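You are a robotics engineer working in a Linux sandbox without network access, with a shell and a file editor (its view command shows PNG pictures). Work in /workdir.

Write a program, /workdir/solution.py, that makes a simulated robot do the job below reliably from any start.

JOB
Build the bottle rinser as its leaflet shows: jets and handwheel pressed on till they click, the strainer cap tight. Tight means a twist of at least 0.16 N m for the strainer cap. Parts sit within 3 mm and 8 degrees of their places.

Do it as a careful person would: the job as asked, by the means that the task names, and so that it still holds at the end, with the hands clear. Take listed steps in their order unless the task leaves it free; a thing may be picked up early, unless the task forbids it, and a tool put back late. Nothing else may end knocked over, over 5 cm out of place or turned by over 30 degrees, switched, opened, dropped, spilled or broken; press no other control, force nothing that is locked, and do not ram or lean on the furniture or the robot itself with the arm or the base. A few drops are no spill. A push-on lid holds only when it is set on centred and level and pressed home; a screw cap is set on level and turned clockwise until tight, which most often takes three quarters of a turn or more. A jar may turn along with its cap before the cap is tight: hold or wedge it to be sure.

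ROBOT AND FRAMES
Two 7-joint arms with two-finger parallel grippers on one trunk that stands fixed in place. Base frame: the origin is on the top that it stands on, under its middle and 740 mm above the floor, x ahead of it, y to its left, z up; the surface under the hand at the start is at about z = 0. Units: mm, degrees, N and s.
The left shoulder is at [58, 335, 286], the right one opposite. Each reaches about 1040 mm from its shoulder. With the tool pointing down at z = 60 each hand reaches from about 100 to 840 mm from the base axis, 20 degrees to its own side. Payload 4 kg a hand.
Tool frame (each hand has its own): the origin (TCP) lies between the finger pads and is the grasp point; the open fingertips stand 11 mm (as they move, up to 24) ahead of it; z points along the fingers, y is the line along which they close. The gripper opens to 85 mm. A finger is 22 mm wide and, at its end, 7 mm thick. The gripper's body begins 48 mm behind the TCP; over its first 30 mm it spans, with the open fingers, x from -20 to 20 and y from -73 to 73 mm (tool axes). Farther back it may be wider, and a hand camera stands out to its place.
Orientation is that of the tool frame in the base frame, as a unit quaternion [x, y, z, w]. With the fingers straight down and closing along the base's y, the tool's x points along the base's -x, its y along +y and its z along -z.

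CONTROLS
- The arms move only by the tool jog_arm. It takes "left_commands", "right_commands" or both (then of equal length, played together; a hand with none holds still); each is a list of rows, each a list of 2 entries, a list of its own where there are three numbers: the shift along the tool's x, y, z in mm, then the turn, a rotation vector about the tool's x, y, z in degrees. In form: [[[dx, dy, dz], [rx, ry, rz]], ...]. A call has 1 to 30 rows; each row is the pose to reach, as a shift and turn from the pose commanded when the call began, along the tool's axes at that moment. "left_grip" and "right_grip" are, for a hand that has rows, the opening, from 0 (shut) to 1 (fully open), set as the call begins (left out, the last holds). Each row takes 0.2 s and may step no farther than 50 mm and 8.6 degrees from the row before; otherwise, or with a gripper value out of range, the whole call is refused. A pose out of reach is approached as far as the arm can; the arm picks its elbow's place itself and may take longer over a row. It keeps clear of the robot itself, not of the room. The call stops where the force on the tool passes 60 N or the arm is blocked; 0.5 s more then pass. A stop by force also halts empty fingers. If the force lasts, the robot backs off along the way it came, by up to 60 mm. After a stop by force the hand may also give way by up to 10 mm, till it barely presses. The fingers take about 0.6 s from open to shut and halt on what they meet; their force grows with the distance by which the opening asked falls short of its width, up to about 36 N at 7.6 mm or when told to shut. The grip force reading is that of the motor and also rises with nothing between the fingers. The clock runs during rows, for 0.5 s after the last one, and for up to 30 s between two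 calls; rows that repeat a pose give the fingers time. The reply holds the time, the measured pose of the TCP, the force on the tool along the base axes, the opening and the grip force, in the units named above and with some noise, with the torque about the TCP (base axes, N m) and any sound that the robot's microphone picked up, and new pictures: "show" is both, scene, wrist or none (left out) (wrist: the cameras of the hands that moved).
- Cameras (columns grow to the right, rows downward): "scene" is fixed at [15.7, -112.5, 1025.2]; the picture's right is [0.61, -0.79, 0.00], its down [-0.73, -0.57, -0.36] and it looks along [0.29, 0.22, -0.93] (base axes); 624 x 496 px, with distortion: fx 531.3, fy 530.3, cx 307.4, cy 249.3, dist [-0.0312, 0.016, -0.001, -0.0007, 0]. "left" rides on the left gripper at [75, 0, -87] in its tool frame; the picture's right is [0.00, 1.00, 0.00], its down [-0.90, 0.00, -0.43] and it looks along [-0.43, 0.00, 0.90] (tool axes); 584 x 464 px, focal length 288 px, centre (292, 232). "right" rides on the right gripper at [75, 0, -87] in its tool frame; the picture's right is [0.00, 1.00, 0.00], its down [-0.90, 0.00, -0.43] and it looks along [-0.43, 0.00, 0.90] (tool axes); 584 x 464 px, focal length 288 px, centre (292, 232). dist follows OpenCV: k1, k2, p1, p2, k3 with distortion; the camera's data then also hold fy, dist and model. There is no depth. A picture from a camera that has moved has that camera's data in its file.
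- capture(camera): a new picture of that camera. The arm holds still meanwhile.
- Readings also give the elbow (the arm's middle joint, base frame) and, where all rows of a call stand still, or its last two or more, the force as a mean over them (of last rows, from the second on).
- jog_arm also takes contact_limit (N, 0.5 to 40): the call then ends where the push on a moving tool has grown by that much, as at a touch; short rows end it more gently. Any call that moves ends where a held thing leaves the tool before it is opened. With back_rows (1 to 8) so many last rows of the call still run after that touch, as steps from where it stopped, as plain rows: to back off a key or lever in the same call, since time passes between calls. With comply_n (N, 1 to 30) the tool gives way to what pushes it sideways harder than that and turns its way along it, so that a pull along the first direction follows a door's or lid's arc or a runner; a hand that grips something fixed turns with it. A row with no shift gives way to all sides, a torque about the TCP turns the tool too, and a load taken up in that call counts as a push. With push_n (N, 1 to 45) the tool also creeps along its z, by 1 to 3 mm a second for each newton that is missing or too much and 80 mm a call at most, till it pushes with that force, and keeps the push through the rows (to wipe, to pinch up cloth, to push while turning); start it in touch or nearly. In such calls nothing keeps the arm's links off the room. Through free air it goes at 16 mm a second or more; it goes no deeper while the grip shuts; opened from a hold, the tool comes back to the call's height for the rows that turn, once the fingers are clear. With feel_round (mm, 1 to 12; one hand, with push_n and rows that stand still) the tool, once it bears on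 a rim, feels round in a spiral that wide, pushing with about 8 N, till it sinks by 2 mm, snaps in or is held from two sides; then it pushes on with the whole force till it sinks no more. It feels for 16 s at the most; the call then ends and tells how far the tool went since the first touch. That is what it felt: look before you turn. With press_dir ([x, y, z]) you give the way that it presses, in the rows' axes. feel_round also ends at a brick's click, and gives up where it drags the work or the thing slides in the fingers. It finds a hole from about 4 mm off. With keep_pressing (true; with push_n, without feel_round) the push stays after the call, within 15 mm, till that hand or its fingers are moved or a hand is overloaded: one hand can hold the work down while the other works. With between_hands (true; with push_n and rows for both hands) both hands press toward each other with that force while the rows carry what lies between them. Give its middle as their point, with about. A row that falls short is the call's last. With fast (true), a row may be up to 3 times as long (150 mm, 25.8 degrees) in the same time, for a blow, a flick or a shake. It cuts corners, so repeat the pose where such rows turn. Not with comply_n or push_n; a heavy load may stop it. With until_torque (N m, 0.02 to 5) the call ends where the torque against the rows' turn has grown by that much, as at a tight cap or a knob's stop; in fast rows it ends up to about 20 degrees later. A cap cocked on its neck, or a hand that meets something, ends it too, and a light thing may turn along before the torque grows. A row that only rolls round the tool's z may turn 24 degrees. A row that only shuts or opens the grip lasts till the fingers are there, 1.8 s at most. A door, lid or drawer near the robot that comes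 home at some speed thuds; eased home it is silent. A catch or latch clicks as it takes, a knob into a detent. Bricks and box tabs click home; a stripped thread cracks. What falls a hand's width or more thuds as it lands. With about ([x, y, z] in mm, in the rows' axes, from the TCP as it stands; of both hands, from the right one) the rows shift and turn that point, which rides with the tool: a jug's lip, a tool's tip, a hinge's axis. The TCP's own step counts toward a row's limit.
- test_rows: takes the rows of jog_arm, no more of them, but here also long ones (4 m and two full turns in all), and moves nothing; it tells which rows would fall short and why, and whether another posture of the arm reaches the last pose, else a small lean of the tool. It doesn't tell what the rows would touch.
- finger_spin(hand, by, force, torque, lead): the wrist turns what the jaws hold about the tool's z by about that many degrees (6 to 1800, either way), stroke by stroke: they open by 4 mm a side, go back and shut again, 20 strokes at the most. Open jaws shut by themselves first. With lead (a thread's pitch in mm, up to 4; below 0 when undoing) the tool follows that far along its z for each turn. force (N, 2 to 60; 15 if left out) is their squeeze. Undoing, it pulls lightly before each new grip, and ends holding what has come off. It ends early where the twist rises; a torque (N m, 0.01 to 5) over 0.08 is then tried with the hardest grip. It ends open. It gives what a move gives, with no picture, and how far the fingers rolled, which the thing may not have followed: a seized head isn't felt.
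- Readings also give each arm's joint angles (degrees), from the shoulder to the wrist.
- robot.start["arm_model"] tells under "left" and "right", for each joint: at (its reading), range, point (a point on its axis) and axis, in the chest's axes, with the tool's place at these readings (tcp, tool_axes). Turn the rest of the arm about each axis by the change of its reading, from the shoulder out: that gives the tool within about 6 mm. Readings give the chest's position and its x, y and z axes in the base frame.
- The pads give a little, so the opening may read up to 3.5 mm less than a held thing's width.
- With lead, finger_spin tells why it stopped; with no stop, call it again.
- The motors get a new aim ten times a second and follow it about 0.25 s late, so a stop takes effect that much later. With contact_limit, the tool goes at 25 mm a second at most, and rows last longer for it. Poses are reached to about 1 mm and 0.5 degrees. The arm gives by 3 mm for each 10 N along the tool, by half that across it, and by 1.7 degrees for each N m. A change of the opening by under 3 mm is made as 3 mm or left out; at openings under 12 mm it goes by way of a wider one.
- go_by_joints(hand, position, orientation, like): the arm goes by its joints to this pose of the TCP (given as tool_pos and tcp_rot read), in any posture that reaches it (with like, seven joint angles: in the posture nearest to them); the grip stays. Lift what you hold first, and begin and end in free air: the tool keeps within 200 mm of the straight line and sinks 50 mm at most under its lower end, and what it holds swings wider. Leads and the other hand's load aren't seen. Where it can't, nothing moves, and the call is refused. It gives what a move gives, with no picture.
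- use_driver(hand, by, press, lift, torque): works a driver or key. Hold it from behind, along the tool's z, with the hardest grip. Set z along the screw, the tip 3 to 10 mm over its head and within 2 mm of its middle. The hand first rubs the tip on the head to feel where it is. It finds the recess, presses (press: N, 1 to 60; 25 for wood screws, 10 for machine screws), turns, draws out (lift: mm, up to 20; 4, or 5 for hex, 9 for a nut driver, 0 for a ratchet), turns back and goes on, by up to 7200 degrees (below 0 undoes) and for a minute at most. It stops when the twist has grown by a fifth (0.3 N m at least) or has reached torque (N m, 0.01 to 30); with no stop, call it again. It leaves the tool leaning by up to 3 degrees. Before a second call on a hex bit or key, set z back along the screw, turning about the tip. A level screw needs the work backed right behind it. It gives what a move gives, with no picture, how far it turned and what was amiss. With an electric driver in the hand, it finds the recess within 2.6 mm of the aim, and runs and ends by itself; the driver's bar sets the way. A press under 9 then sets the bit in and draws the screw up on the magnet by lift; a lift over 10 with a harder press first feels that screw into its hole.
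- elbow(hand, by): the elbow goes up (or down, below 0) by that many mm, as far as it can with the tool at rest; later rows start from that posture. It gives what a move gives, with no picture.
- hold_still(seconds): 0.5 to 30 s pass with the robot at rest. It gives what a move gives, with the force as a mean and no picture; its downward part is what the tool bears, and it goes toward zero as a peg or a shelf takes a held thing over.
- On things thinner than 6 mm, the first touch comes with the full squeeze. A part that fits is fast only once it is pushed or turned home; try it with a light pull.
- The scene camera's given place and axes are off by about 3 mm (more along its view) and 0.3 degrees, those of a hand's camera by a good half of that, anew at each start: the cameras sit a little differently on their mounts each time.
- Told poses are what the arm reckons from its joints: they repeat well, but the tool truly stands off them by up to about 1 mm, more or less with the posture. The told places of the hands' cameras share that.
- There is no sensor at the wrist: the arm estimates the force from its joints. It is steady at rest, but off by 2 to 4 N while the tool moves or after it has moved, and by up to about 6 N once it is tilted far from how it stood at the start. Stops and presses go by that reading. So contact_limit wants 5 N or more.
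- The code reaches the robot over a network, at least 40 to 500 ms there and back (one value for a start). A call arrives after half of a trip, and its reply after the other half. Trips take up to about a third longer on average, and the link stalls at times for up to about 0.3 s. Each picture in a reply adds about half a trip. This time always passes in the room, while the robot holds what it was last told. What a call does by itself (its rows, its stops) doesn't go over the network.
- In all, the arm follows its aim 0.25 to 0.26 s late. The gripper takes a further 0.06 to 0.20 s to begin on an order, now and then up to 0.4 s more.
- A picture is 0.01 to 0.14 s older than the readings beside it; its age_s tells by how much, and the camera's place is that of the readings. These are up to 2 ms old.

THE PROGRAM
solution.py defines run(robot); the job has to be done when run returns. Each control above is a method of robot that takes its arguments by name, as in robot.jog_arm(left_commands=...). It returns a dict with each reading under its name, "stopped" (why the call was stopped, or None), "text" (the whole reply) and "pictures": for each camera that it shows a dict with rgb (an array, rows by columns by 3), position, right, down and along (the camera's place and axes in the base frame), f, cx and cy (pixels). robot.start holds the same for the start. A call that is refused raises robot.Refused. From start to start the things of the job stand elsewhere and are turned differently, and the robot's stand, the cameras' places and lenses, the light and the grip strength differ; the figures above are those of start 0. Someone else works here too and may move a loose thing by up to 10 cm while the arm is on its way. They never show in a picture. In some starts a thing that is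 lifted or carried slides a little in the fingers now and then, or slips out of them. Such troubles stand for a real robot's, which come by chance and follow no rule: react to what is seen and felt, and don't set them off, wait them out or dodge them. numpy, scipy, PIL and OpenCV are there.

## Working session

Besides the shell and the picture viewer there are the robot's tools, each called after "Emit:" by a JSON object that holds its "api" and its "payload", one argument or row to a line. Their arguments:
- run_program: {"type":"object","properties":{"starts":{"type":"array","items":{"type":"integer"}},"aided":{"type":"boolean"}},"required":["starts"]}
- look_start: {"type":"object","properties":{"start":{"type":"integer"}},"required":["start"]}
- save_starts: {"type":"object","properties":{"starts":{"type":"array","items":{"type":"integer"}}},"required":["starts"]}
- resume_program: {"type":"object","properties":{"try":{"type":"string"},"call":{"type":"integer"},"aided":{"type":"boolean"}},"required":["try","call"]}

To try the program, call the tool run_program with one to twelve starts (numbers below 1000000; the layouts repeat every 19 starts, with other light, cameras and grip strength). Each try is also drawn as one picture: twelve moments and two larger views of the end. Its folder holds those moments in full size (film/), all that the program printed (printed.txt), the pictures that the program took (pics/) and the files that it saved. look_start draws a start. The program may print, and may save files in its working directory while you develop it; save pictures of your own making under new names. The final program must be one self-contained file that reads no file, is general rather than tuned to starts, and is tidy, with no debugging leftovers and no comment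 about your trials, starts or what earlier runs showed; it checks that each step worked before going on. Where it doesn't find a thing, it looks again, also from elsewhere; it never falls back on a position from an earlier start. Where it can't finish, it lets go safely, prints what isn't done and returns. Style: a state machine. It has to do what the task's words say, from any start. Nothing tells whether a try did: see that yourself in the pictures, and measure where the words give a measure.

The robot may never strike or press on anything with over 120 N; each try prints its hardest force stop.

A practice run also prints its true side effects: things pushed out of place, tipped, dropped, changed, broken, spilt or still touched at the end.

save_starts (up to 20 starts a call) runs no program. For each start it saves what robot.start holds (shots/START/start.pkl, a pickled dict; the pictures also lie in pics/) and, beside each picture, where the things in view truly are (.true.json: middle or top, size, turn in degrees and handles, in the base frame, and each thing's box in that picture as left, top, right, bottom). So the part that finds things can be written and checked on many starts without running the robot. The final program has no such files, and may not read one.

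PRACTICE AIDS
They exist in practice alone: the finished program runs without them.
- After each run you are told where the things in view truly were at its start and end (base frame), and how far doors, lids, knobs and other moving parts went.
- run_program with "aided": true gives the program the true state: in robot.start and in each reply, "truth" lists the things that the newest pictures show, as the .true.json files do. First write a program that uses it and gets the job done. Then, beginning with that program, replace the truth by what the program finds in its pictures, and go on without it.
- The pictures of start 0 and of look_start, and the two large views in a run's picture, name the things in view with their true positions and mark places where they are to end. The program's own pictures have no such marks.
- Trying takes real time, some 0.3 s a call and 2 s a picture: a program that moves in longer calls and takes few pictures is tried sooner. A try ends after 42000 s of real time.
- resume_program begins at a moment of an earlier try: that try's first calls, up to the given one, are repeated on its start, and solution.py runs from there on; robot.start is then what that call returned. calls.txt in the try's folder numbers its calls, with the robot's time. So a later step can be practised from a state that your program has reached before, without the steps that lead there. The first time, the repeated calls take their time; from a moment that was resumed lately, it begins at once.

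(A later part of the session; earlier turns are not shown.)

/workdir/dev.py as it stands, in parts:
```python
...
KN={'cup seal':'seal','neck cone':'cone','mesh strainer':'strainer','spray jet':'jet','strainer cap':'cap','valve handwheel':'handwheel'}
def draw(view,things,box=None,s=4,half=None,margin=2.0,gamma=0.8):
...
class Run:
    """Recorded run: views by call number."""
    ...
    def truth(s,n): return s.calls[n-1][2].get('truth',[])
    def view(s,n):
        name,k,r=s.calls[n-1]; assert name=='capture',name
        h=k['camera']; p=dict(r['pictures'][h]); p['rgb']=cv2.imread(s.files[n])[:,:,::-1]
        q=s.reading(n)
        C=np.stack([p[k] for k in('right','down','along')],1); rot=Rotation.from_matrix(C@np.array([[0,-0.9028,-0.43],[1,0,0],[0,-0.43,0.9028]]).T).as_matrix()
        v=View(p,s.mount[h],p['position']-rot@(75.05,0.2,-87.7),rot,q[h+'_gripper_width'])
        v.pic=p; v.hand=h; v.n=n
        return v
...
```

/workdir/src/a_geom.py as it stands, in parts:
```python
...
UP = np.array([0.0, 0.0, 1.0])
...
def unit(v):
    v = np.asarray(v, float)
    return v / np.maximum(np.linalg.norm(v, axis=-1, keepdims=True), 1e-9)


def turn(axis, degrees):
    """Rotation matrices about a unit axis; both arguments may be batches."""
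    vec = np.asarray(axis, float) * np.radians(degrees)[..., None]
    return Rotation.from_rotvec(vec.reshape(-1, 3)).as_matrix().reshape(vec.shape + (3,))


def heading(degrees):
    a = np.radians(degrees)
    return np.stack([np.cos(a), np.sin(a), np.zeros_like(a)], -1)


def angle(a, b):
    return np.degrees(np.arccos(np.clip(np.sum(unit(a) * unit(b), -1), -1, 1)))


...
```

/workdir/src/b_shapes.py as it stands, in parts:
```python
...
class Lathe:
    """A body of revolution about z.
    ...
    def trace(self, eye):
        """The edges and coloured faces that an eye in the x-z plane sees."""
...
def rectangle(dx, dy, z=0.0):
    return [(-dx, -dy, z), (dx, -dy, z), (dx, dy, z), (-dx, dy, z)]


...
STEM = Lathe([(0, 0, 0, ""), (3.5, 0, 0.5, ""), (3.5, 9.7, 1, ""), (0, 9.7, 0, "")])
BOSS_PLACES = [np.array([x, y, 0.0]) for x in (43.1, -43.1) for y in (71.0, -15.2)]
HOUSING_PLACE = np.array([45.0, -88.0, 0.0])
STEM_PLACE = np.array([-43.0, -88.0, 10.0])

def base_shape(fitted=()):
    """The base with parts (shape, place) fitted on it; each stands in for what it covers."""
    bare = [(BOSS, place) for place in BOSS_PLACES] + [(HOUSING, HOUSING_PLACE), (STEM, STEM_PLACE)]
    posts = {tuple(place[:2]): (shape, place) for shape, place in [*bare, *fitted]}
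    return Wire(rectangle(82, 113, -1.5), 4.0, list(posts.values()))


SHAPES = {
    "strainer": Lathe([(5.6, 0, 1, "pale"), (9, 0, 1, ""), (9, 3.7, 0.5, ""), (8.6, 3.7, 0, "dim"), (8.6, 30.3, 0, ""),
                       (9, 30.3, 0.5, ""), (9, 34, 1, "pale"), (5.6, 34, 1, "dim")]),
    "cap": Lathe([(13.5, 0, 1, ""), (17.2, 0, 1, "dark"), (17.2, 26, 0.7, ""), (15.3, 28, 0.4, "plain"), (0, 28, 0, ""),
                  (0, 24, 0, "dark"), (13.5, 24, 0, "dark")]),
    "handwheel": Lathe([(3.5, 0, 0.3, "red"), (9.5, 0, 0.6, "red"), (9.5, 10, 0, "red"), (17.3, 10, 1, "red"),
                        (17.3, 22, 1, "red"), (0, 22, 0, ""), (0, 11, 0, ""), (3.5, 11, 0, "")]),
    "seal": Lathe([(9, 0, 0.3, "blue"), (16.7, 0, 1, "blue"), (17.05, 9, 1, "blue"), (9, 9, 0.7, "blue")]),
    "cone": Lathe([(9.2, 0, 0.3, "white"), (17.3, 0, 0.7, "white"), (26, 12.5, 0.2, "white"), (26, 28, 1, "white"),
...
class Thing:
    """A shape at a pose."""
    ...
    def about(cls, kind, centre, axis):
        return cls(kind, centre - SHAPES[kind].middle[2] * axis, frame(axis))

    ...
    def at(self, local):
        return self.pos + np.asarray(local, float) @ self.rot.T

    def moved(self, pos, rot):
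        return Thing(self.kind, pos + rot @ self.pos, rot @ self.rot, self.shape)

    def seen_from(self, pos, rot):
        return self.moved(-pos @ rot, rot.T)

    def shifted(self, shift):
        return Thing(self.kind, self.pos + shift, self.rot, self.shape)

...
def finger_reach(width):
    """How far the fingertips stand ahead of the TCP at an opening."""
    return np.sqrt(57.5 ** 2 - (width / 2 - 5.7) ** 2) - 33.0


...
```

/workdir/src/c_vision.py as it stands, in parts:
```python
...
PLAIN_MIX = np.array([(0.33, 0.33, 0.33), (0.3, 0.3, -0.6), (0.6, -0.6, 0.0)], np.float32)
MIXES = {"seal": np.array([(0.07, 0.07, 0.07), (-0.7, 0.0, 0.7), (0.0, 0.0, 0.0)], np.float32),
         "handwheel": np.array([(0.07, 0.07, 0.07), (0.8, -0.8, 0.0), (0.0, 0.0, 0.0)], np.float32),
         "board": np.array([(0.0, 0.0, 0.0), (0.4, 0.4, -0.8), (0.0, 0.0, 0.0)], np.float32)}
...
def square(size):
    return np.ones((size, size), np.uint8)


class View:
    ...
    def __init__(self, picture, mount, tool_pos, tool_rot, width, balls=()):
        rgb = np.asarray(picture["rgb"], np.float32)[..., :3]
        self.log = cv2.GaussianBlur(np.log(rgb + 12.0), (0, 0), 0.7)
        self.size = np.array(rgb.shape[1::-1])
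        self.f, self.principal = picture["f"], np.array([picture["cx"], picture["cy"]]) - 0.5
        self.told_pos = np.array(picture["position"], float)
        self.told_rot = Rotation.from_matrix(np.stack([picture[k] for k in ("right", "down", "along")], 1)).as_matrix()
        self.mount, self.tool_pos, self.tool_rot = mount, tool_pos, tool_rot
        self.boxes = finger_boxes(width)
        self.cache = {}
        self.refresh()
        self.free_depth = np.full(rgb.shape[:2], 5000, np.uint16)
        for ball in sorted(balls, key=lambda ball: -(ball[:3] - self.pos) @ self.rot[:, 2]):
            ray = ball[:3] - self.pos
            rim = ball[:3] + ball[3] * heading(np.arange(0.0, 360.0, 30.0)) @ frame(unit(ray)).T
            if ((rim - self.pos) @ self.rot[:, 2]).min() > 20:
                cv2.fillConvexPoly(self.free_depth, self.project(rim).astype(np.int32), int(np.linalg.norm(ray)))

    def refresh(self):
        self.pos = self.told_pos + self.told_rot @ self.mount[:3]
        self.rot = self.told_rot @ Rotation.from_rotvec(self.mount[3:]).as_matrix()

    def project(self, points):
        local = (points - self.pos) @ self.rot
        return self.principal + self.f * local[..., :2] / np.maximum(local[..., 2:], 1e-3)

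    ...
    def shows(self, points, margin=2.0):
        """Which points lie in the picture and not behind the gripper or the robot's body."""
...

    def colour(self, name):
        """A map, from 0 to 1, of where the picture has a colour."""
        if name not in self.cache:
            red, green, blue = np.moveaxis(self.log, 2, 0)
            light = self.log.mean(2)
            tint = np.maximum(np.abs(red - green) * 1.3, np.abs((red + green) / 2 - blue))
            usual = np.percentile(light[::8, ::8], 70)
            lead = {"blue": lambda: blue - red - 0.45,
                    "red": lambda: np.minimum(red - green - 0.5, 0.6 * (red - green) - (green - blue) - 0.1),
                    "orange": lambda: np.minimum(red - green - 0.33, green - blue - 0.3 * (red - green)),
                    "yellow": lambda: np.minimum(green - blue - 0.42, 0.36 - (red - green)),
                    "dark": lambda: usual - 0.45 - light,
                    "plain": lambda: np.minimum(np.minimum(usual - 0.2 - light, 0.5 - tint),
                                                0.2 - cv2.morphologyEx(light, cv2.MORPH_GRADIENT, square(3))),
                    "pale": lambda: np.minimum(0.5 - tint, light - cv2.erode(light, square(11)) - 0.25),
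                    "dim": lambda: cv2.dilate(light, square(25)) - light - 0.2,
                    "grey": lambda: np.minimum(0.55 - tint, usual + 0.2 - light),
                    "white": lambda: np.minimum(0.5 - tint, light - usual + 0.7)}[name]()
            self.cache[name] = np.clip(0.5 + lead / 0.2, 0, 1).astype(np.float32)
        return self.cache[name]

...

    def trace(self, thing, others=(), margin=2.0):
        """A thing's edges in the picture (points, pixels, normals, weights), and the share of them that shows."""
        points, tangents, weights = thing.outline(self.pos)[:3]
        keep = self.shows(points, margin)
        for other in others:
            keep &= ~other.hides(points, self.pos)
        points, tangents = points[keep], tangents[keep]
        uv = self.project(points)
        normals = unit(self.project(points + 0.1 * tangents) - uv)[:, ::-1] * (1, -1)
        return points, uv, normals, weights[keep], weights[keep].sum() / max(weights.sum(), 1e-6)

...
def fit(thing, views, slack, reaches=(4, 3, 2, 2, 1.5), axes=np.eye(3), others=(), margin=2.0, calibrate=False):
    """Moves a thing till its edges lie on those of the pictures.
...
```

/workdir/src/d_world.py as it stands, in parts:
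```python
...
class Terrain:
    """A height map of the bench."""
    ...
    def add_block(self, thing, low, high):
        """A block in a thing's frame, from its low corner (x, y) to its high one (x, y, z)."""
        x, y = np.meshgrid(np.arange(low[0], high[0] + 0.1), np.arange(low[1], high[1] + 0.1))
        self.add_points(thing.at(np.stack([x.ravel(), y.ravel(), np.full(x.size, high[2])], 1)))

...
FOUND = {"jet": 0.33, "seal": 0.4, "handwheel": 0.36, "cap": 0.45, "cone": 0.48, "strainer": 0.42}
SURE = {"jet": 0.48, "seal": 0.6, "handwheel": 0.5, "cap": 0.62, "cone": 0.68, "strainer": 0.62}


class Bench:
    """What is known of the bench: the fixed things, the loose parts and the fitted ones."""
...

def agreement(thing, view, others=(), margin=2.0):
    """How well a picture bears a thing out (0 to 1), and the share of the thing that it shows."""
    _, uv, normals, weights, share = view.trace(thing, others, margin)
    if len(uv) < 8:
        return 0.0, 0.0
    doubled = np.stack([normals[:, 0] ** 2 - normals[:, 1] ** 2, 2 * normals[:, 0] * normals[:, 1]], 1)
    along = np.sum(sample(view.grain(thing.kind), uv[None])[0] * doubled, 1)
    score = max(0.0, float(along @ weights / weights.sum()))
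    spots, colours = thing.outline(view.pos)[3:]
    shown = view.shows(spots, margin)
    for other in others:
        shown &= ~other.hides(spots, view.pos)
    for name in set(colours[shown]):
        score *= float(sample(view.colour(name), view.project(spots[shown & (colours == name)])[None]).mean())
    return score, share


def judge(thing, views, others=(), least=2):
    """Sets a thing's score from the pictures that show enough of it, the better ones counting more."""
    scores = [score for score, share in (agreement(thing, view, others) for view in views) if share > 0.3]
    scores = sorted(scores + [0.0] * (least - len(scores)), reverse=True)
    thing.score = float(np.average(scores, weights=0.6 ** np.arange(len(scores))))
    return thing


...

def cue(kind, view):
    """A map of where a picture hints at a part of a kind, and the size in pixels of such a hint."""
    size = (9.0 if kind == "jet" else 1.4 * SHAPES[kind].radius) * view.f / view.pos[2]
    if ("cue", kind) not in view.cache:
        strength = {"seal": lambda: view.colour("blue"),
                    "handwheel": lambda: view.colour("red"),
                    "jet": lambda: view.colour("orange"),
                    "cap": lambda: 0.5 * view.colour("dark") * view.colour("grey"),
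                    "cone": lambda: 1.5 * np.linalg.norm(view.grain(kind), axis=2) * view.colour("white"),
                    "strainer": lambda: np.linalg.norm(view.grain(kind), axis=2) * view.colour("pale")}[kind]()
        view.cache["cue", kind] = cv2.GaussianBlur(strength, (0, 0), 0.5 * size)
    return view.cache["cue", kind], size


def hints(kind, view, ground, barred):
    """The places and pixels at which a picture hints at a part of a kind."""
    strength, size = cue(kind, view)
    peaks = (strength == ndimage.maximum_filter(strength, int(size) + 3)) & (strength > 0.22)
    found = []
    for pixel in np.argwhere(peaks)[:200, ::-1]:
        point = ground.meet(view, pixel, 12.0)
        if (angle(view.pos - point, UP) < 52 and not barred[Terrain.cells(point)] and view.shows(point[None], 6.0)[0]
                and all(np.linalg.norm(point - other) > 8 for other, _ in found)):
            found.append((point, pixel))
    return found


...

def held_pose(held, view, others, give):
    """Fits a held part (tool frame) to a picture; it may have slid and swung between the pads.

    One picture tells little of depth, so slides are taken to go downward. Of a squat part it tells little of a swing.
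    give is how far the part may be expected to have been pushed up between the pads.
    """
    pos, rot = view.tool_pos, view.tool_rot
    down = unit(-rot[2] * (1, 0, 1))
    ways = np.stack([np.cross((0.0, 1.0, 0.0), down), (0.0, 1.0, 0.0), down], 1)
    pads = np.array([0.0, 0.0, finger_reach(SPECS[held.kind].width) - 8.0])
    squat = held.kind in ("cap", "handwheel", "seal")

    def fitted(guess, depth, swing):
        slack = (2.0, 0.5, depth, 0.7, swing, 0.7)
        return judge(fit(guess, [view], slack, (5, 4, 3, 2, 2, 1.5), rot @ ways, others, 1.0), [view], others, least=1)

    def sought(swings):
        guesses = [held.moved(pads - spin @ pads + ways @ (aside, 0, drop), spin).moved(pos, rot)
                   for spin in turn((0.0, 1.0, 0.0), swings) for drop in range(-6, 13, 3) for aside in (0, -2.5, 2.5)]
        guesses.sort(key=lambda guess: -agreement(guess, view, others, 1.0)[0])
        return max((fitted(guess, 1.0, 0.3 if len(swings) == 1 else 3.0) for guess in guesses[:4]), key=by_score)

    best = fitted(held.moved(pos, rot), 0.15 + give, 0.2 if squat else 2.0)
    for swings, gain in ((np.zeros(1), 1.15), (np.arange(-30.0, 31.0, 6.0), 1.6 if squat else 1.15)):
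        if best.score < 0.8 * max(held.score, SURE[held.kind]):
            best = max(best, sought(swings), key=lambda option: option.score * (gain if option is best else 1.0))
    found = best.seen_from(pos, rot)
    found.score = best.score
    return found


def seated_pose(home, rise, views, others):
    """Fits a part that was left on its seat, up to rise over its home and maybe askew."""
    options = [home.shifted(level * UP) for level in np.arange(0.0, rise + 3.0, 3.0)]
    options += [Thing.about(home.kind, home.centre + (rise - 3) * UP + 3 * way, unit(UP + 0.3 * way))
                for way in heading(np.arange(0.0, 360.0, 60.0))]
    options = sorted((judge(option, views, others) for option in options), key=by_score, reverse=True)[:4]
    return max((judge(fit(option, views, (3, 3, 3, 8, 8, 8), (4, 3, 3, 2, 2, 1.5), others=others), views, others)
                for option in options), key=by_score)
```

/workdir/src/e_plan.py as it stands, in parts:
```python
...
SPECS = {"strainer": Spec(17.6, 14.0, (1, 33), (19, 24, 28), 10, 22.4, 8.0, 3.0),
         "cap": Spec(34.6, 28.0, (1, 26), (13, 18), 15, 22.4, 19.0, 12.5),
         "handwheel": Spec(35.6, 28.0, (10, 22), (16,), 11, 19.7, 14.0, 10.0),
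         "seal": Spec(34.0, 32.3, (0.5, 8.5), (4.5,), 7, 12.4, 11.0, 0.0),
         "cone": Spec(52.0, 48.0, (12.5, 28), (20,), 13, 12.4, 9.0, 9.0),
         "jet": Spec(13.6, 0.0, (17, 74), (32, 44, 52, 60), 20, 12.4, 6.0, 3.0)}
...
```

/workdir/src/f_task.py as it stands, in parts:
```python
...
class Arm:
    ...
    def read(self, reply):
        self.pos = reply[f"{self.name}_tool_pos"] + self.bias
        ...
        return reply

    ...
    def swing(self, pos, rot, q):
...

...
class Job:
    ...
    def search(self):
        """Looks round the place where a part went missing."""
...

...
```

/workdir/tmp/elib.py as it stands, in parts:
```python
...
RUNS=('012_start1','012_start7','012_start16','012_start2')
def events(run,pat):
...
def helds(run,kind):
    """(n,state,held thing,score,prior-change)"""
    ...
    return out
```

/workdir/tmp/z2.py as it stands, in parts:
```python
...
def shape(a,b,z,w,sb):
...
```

```bash
cd /workdir && cp -r src tmp/src_012 && python3 - <<'E'
import re
def sub(f,a,b,n=1):
    s=open(f).read(); assert s.count(a)>=1,(f,a); assert n==0 or s.count(a)==n,(f,a,s.count(a)); open(f,'w').write(s.replace(a,b))
B,C,D='src/b_shapes.py','src/c_vision.py','src/d_world.py'
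sub(B,'''for x in (43.1, -43.1) for y in (71.0, -15.2)]
HOUSING_PLACE = np.array([45.0, -88.0, 0.0])
STEM_PLACE = np.array([-43.0, -88.0, 10.0])''','''for x in (42.95, -42.95) for y in (70.75, -15.15)]
HOUSING_PLACE = np.array([44.85, -87.7, 0.0])
STEM_PLACE = np.array([-42.85, -87.7, 10.0])''')
sub(B,'rectangle(82, 113, -1.5)','rectangle(81.5, 112.4, -1.5)')
sub(B,'''Lathe([(9, 0, 0.3, "blue"), (16.7, 0, 1, "blue"), (17.05, 9, 1, "blue"), (9, 9, 0.7, "blue")]),''',
'''Lathe([(10.4, 0, 0, "blue"), (16.2, 0, 0, ""), (16.7, 0.4, 1, "blue"), (17, 8.5, 1, ""), (16.4, 9, 0, "blue"),
                   (10.4, 9, 0, ""), (9.3, 8.1, 0.5, "blue"), (9.4, 1.5, 0.4, "")]),''')
s=open(C).read()
a=s.index('    def colour(self, name):'); b=s.index('    def trace(self, thing')
s=s[:a]+'''    @functools.lru_cache(maxsize=72)
    def colour(self, name):
        """A map, from 0 to 1, of where the picture has a colour."""
        red, green, blue = np.moveaxis(self.log, 2, 0)
        light = (red + green + blue) / 3
        tint = np.maximum(np.abs(red - green) * 1.3, np.abs((red + green) / 2 - blue))
        usual = np.percentile(light[::8, ::8], 70)
        lead = {"blue": lambda: blue - red - 0.45,
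                "red": lambda: np.minimum(red - green - 0.5, 0.6 * (red - green) - (green - blue) - 0.1),
                "orange": lambda: np.minimum(red - green - 0.33, green - blue - 0.3 * (red - green)),
                "yellow": lambda: np.minimum(green - blue - 0.42, 0.36 - (red - green)),
                "dark": lambda: usual - 0.45 - light,
                "plain": lambda: np.minimum(np.minimum(usual - 0.2 - light, 0.5 - tint),
                                            0.2 - cv2.morphologyEx(light, cv2.MORPH_GRADIENT, square(3))),
                "pale": lambda: np.minimum(0.5 - tint, light - cv2.erode(light, square(11)) - 0.25),
                "dim": lambda: cv2.dilate(light, square(25)) - light - 0.2,
                "grey": lambda: np.minimum(0.55 - tint, usual + 0.2 - light),
                "white": lambda: np.minimum(0.5 - tint, light - usual + 0.7)}[name]()
        return np.clip(0.5 + lead / 0.2, 0, 1).astype(np.float32)

    @functools.lru_cache(maxsize=28)
    def grain(self, kind):
        """The edges' directions as doubled angles, in vectors whose length tends to 1 for a clear edge."""
        mixed = self.log @ MIXES.get(kind, PLAIN_MIX).T
        du, dv = (cv2.Sobel(mixed, cv2.CV_32F, *order, scale=0.125) for order in ((1, 0), (0, 1)))
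        uu, vv, uv = (du * du).sum(2), (dv * dv).sum(2), (du * dv).sum(2)
        return np.dstack([uu - vv, 2 * uv]) / (uu + vv + 0.03 ** 2)[..., None]

'''+s[b:]
s=s.replace("        self.cache = {}\n","")
open(C,'w').write(s)
s=open(D).read()
a=s.index('def cue(kind, view):'); b=s.index('def hints(')
s=s[:a]+'''@functools.lru_cache(maxsize=28)
def cue(kind, view):
    """A map of where a picture hints at a part of a kind, and the size in pixels of such a hint."""
    size = (9.0 if kind == "jet" else 1.4 * SHAPES[kind].radius) * view.f / view.pos[2]
    strength = {"seal": lambda: view.colour("blue"),
                "handwheel": lambda: view.colour("red"),
                "jet": lambda: view.colour("orange"),
                "cap": lambda: 0.5 * view.colour("dark") * view.colour("grey"),
                "cone": lambda: 1.5 * np.linalg.norm(view.grain(kind), axis=2) * view.colour("white"),
                "strainer": lambda: np.linalg.norm(view.grain(kind), axis=2) * view.colour("pale")}[kind]()
    return cv2.GaussianBlur(strength, (0, 0), 0.5 * size), size


'''+s[b:]
open(D,'w').write(s)
sub(D,'''def agreement(thing, view, others=(), margin=2.0):
    """How well a picture bears a thing out (0 to 1), and the share of the thing that it shows."""''','''def agreement(thing, view, others=(), margin=2.0, hues=None):
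    """How well a picture bears a thing out (0 to 1), and the share of the thing that it shows.

    With hues, only those of the thing's colours are asked for.
    """''')
sub(D,'''    for name in set(colours[shown]):
        score *=''','''    for name in set(colours[shown]).intersection(hues or colours):
        score *=''')
sub(D,'def judge(thing, views, others=(), least=2):','def judge(thing, views, others=(), least=2, hues=None):')
sub(D,'''(agreement(thing, view, others) for view in views) if share > 0.3]''','''(agreement(thing, view, others, hues=hues) for view in views) if share > 0.3]''')
sub(D,'''SURE = {"jet": 0.48''','''# The colours that hold true over the shining plate and in the hand's shadow.
HUES = ("blue", "red", "orange")
SURE = {"jet": 0.48''')
s=open(D).read()
s=s.replace('''# The colours that hold true over the shining plate and in the hand's shadow.
HUES = ("blue", "red", "orange")
SURE = {"jet": 0.48, "seal": 0.6, "handwheel": 0.5, "cap": 0.62, "cone": 0.68, "strainer": 0.62}
''','''SURE = {"jet": 0.48, "seal": 0.6, "handwheel": 0.5, "cap": 0.62, "cone": 0.68, "strainer": 0.62}
# The colours that hold true over the shining plate and in the hand's shadow.
HUES = ("blue", "red", "orange")
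''')
a=s.index('def held_pose(')
s=s[:a]+'''def held_pose(held, view, others, give):
    """Fits a held part (tool frame) to a picture; it may have slid and swung between the pads.

    One picture tells little of depth, so slides are taken to go downward. Of a squat part it tells little of a swing.
    give is how far the part may be expected to have been pushed up between the pads.
    """
    pos, rot = view.tool_pos, view.tool_rot
    down = unit(-rot[2] * (1, 0, 1))
    ways = np.stack([np.cross((0.0, 1.0, 0.0), down), (0.0, 1.0, 0.0), down], 1)
    pads = np.array([0.0, 0.0, finger_reach(SPECS[held.kind].width) - 8.0])
    squat = held.kind in ("cap", "handwheel", "seal")

    def fitted(guess, depth, swing):
        slack = (2.0, 0.5, depth, 0.7, swing, 0.7)
        return judge(fit(guess, [view], slack, (5, 4, 3, 2, 2, 1.5), rot @ ways, others, 1.0), [view], others, 1, HUES)

    def sought(swings):
        guesses = [held.moved(pads - spin @ pads + ways @ (aside, 0, drop), spin).moved(pos, rot)
                   for spin in turn((0.0, 1.0, 0.0), swings) for drop in range(-6, 13, 3) for aside in (0, -2.5, 2.5)]
        guesses.sort(key=lambda guess: -agreement(guess, view, others, 1.0, HUES)[0])
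        return max((fitted(guess, 1.0, 0.3 if len(swings) == 1 else 3.0) for guess in guesses[:4]), key=by_score)

    def ends(part):
        return view.project(part.at([(0, 0, 0), (0, 0, part.shape.height)]))

    best = fitted(held.moved(pos, rot), 0.15 + give, 0.2 if squat else 2.0)
    for swings, gain in ((np.zeros(1), 1.2), (np.arange(-30.0, 31.0, 6.0), 1.6 if squat else 1.2)):
        if best.score < 0.8 * max(held.score, SURE[held.kind]):
            other = sought(swings)
            if other.score > max(gain * best.score, 0.3) and np.abs(ends(other) - ends(best)).max() > 2.5:
                best = other
    found = best.seen_from(pos, rot) if best.score > 0.15 else held.shifted(0.0)
    found.score = best.score
    return found


def seated_pose(home, rise, views, others):
    """Fits a part that was left on its seat, up to rise over its home and maybe askew."""

    def judged(part):
        return judge(part, views, others, hues=HUES)

    options = [home.shifted(level * UP) for level in np.arange(0.0, rise + 3.0, 3.0)]
    options += [Thing.about(home.kind, home.centre + (rise - 3) * UP + 3 * way, unit(UP + 0.3 * way))
                for way in heading(np.arange(0.0, 360.0, 60.0))]
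    options = sorted(map(judged, options), key=by_score, reverse=True)[:4]
    return max((judged(fit(option, views, (3, 3, 3, 8, 8, 8), (4, 3, 3, 2, 2, 1.5), others=others))
                for option in options), key=by_score)
'''
open(D,'w').write(s)
E
cat >> dev.py <<'E'
def sub(f,a,b):
    f='/workdir/src/'+[x for x in sorted(os.listdir('/workdir/src')) if x[0]==f][0] if len(f)==1 else f
    s=open(f).read(); assert s.count(a)==1,(f,a,s.count(a)); open(f,'w').write(s.replace(a,b))
E
cat >> tmp/elib.py <<'E'
def recal(R,run):
    for n,l in events(run,'calibrated'):
        vs=[R.view(k) for k in [k for k in R.files if k<=n][-5:]]
        b0=np.array(re.findall(r'\[(.*?)\]',l)[2].split(),float); vs[0].mount[:]=0
        for v in vs: v.refresh()
        b=fit(Thing('base',(b0[0],b0[1],38),np.eye(3)),vs,(20,20,3,.05,.05,5),(6,6,4,4,3,3,2,2,2,2),calibrate=True)
    return b
E
cat > tmp/e1.py <<'E'
exec(open('tmp/elib.py').read())
res={}
nxt={'strainer':'cap','seal':'cone','cone':'jet','cap':None,'handwheel':None,'jet':None}
for run in RUNS:
    R=Run(run); b=recal(R,run); ex=events(run,'EXAMINE')
    ground=Terrain(0.0); ground.add_block(b,(-82,-113),(82,113,0))
    for n,l in events(run,' seated '):
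        e=[x for m,x in ex if m<n][-1]; kind=e.split()[4]; place=np.array(re.search(r'\[(.*?)\]',e)[1].split(),float)*0.9965
        vs=[R.view(k) for k in [k for k in R.files if k<=n][-2:]]
        m=re.search(r'base True \[(.*?)\] yaw (\S+)',[x for k,x in events(run,'base True') if k<=n][-1])
        base=Thing('base',np.array(m[1].split(),float)-0.3*UP,turn(UP,float(m[2])))
        for k in (kind,nxt[kind]):
            if not k: continue
            sp=SPECS[k]; home=Thing(k,base.at((*place,sp.home)),np.eye(3))
            p=seated_pose(home,sp.mouth-sp.home,vs,[ground])
            T=[x for x in R.truth(n) if KN.get(x['name'])==k and np.linalg.norm((x['centre']-home.centre)[:2])<12]
            if T:
                t=min(T,key=lambda x:np.linalg.norm(x['centre']-p.centre)); d=t['centre']-home.centre
                res.setdefault(k,[]).append('%.2f o%.1f l%.1f/%.0f t%.0f/%d'%(p.score,np.linalg.norm((p.pos-home.pos)[:2]),(p.pos-home.pos)[2],d[2],angle(p.axis,UP),t['tilt']))
            else: res.setdefault('no '+k,[]).append(round(p.score,2))
for k,v in res.items(): print(k,sorted(v) if k[:2]=='no' else ' | '.join(v))
E
time python3 - < tmp/e1.py
```

```text
strainer 0.80 o1.4 l-1.2/-2 t2/0 | 0.82 o1.0 l-1.2/-3 t2/180 | 0.83 o0.9 l-2.0/-2 t2/0 | 0.84 o0.8 l-2.4/-3 t2/0
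no cap [0.46, 0.46, 0.49, 0.52, 0.54]
cap 0.85 o0.5 l6.8/6 t0/0 | 0.86 o1.4 l0.6/-0 t2/0 | 0.84 o0.9 l6.3/5 t1/0 | 0.83 o1.7 l0.3/0 t3/0 | 0.80 o1.0 l6.7/6 t2/0 | 0.83 o1.4 l1.1/-0 t4/0 | 0.86 o1.0 l7.0/5 t2/0 | 0.85 o0.4 l1.2/-1 t1/0 | 0.86 o1.5 l0.8/-1 t3/0
handwheel 0.72 o1.0 l2.4/2 t3/0 | 0.73 o1.0 l-0.7/0 t5/0 | 0.77 o0.2 l-0.3/1 t2/0 | 0.76 o1.6 l0.9/1 t7/0 | 0.75 o1.4 l-0.8/0 t6/0
seal 0.95 o1.2 l11.2/11 t0/0 | 0.96 o1.1 l-0.5/0 t1/0 | 0.96 o0.7 l12.0/12 t2/1 | 0.96 o1.2 l0.5/1 t1/0 | 0.95 o0.4 l11.8/12 t9/6 | 0.95 o1.0 l11.5/12 t10/9 | 0.95 o0.5 l12.4/12 t2/3 | 0.91 o1.9 l-1.4/-0 t14/0 | 0.96 o1.0 l12.3/12 t6/1 | 0.93 o0.3 l-0.3/0 t4/0 | 0.95 o0.7 l12.1/12 t2/0 | 0.93 o2.1 l-1.0/0 t10/0 | 0.96 o0.9 l11.1/11 t2/0 | 0.95 o0.7 l6.4/6 t3/3 | 0.95 o1.0 l0.3/0 t1/0 | 0.95 o0.8 l13.0/11 t1/1 | 0.95 o1.2 l0.9/-0 t2/0 | 0.95 o1.1 l11.7/11 t9/1 | 0.96 o1.3 l12.1/11 t5/3 | 0.95 o1.7 l12.0/12 t10/12 | 0.95 o0.3 l11.2/11 t11/5 | 0.94 o0.7 l10.1/10 t4/7 | 0.92 o1.3 l0.1/-0 t9/0 | 0.88 o0.4 l11.8/11 t3/0 | 0.91 o0.9 l8.7/9 t5/0 | 0.90 o0.6 l9.4/9 t3/0 | 0.90 o0.7 l9.0/8 t5/0 | 0.88 o0.5 l11.8/11 t2/1 | 0.91 o0.6 l9.5/9 t5/0 | 0.91 o0.5 l9.6/9 t4/0 | 0.90 o0.5 l9.2/8 t4/0 | 0.97 o0.5 l11.4/11 t1/1 | 0.95 o1.0 l0.4/0 t1/0 | 0.96 o0.3 l9.1/10 t3/1 | 0.95 o1.2 l-0.4/-1 t3/0 | 0.55 o3.6 l6.1/9 t15/34 | 0.75 o0.5 l18.4/21 t13/29 | 0.76 o0.6 l17.2/20 t9/28 | 0.95 o2.2 l11.3/13 t7/1 | 0.75 o1.1 l19.2/21 t10/36 | 0.71 o2.7 l19.8/20 t3/154 | 0.96 o1.1 l10.1/10 t4/169 | 0.93 o1.4 l-0.1/1 t4/180 | 0.94 o1.7 l11.4/11 t1/14 | 0.97 o1.0 l11.9/11 t2/3 | 0.92 o0.5 l-0.6/0 t4/0 | 0.96 o0.4 l11.9/11 t2/0 | 0.96 o1.0 l-0.4/-0 t1/0 | 0.96 o0.3 l11.8/12 t1/0 | 0.95 o1.0 l0.5/1 t3/0 | 0.96 o0.4 l12.0/13 t1/0 | 0.96 o1.0 l0.8/2 t2/0 | 0.92 o4.1 l9.0/11 t8/21 | 0.95 o3.9 l10.1/11 t12/16 | 0.96 o1.0 l11.4/13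 t8/8 | 0.89 o0.9 l-0.4/1 t5/0
no cone [0.16, 0.19, 0.21, 0.22, 0.22, 0.22, 0.22, 0.22, 0.22, 0.23, 0.24, 0.24, 0.24, 0.24, 0.25, 0.25, 0.25, 0.25, 0.26, 0.26, 0.26, 0.26, 0.26, 0.26, 0.26, 0.26, 0.26, 0.26, 0.26, 0.26, 0.27, 0.27, 0.27, 0.27, 0.27, 0.27, 0.27, 0.27, 0.27, 0.27, 0.27, 0.28, 0.28, 0.28, 0.28, 0.28, 0.28, 0.28, 0.28, 0.28, 0.29, 0.29, 0.29, 0.3, 0.31, 0.31]
no strainer [0.44]
cone 0.84 o0.3 l0.1/-0 t2/0 | 0.78 o0.9 l0.3/-0 t3/0 | 0.79 o1.3 l-0.2/-1 t3/0 | 0.83 o1.2 l-0.3/-1 t2/0 | 0.82 o1.2 l0.2/0 t2/0 | 0.85 o0.4 l0.5/1 t1/0 | 0.84 o0.7 l-0.1/0 t1/0 | 0.89 o0.6 l-0.3/0 t1/0
no jet [0.0, 0.0, 0.0, 0.0, 0.0, 0.0, 0.0, 0.01]
jet 0.74 o0.3 l-0.6/-0 t1/1 | 0.45 o1.3 l4.9/3 t2/4 | 0.75 o0.3 l-0.7/0 t1/1 | 0.83 o0.4 l1.9/0 t1/2 | 0.67 o0.3 l0.9/0 t1/2 | 0.82 o0.4 l1.0/-1 t0/0
real	0m29.694s
user	0m24.493s
sys	0m0.873s
```

```bash
cd /workdir && python3 - <<'E'
exec(open('tmp/elib.py').read())
ims=[]
for run in ('012_start7','012_start2'):
    R=Run(run)
    for n,st,h,s,p in helds(run,'strainer')[:9]:
        if st=='PICK' or len(ims)%3==1 or (len(ims)%3==2):
            v=R.view(n); t=h.moved(v.tool_pos,v.tool_rot); c=v.project(t.centre).astype(int)
            if len(ims)<(3 if run[-1]=='7' else 6): ims.append(draw(v,[],box=(c[0]-50,c[1]-50,c[0]+50,c[1]+50),s=5,gamma=0.6)); print(run,n,st,p)
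cv2.imwrite('tmp/g1.png',np.vstack([np.hstack(ims[:3]),np.hstack(ims[3:6])]))
E
grep -h "handwheel" -A12 runs/012_start1/log.txt | grep "snap\|seated" | cut -c1-150 | head
```

```text
012_start7 67 PICK 55.8
012_start7 70 SET_DOWN 57.2
012_start7 88 PICK 20.2
012_start2 85 PICK 12.1
012_start2 87 INSERT 10.2
012_start2 89 INSERT 9.9
 147  468.8    seated [1.3 0.  2.2] tilt 3.1 score 0.72 err [ 0.8  0.6 -0.6] tilt 3/0 0.1s
 154  487.1       jog r {'push_n': 38} [234.6, -87.7, 93.4] F [-2.3, -5.3, 37.8] w 0.0 ['heard: snap']
 159  494.5    seated [-3.6  1.   1. ] tilt 14.8 score 0.73 err [-1.7  0.5 -0.1] tilt 15/0 0.1s
```

View /workdir/tmp/g1.png

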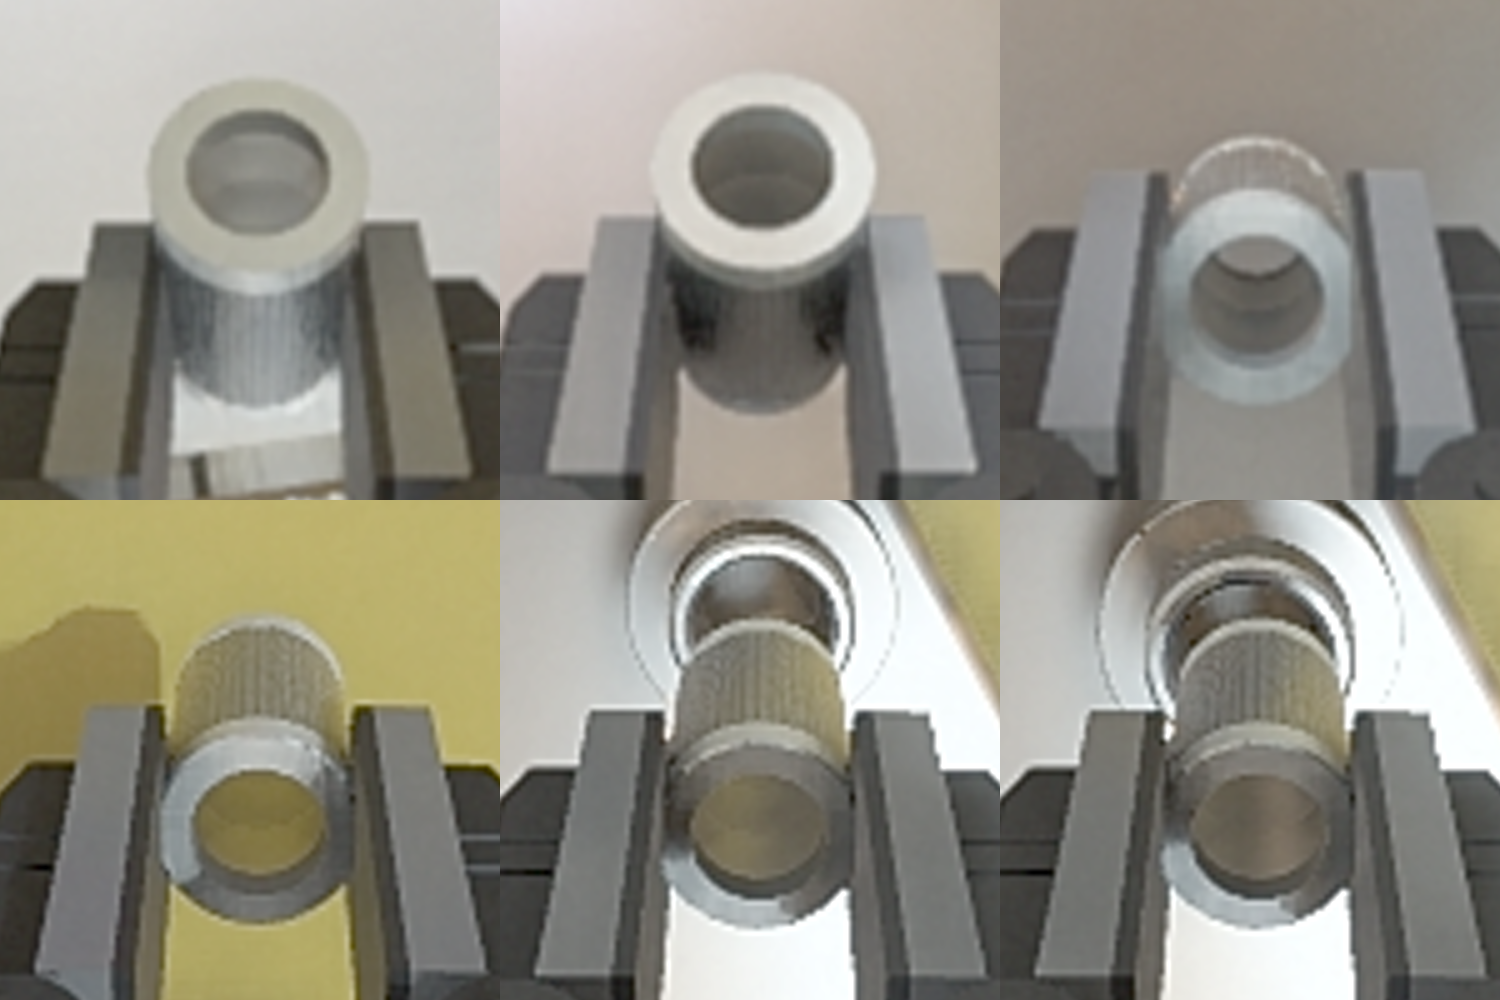

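```bash
cd /workdir && W=130 ./lg 012_start16 1172 1184 | grep -v held; grep -h "cl.*20\|contact_limit': 20" runs/012*/log.txt | grep touch\\\|changed | cut -c1-140 | head -5; grep -h "fingers met\|didn't close\|isn't where\|no free\|no grasp\|no place\|no way" runs/012*/log.txt | cut -c12- | sed 's/^ *//' | sort | uniq -c
```

```text
1172 CARRY right jet [43.1 71. ]
1174 INSERT right jet [43.1 71. ]
1175 base True [327. 99. 36.9] yaw -0.08 score 0.72
1176 jog r {cl9} [380.0, 154.9, 115.0] F [-0.3, -3.8, 1.5] w 12.8 
1178 jog r {cl7} [380.0, 154.4, 107.0] F [-0.1, -3.3, 1.4] w 12.8 
1179 jog r {cl6} [380.4, 154.7, 105.0] F [-0.3, -2.9, 1.7] w 12.8 ['row 6: touch
1180 jog r {'push_n': 18, 'feel_round': 3} [381.2, 155.6, 99.0] F [-1.7, -2.7, 10.8] w 12.8 ['went: [0.9, 1.1, -4.9]']
1181 jog r {'push_n': 30} [381.5, 156.8, 97.1] F [-2.0, -6.3, 29.9] w 12.8 
1183 jog r [380.1, 153.4, 109.5] F [-1.1, -4.4, -14.9] w 12.8 
1184 base False [327. 99. 36.9] yaw -0.08 score 0.72
1184 SET_DOWN right jet [43.1 71. ]
      2 !! TROUBLE the strainer isn't where it was
      2 REFUSED go_by_joints it found no way there; nothing moved
```

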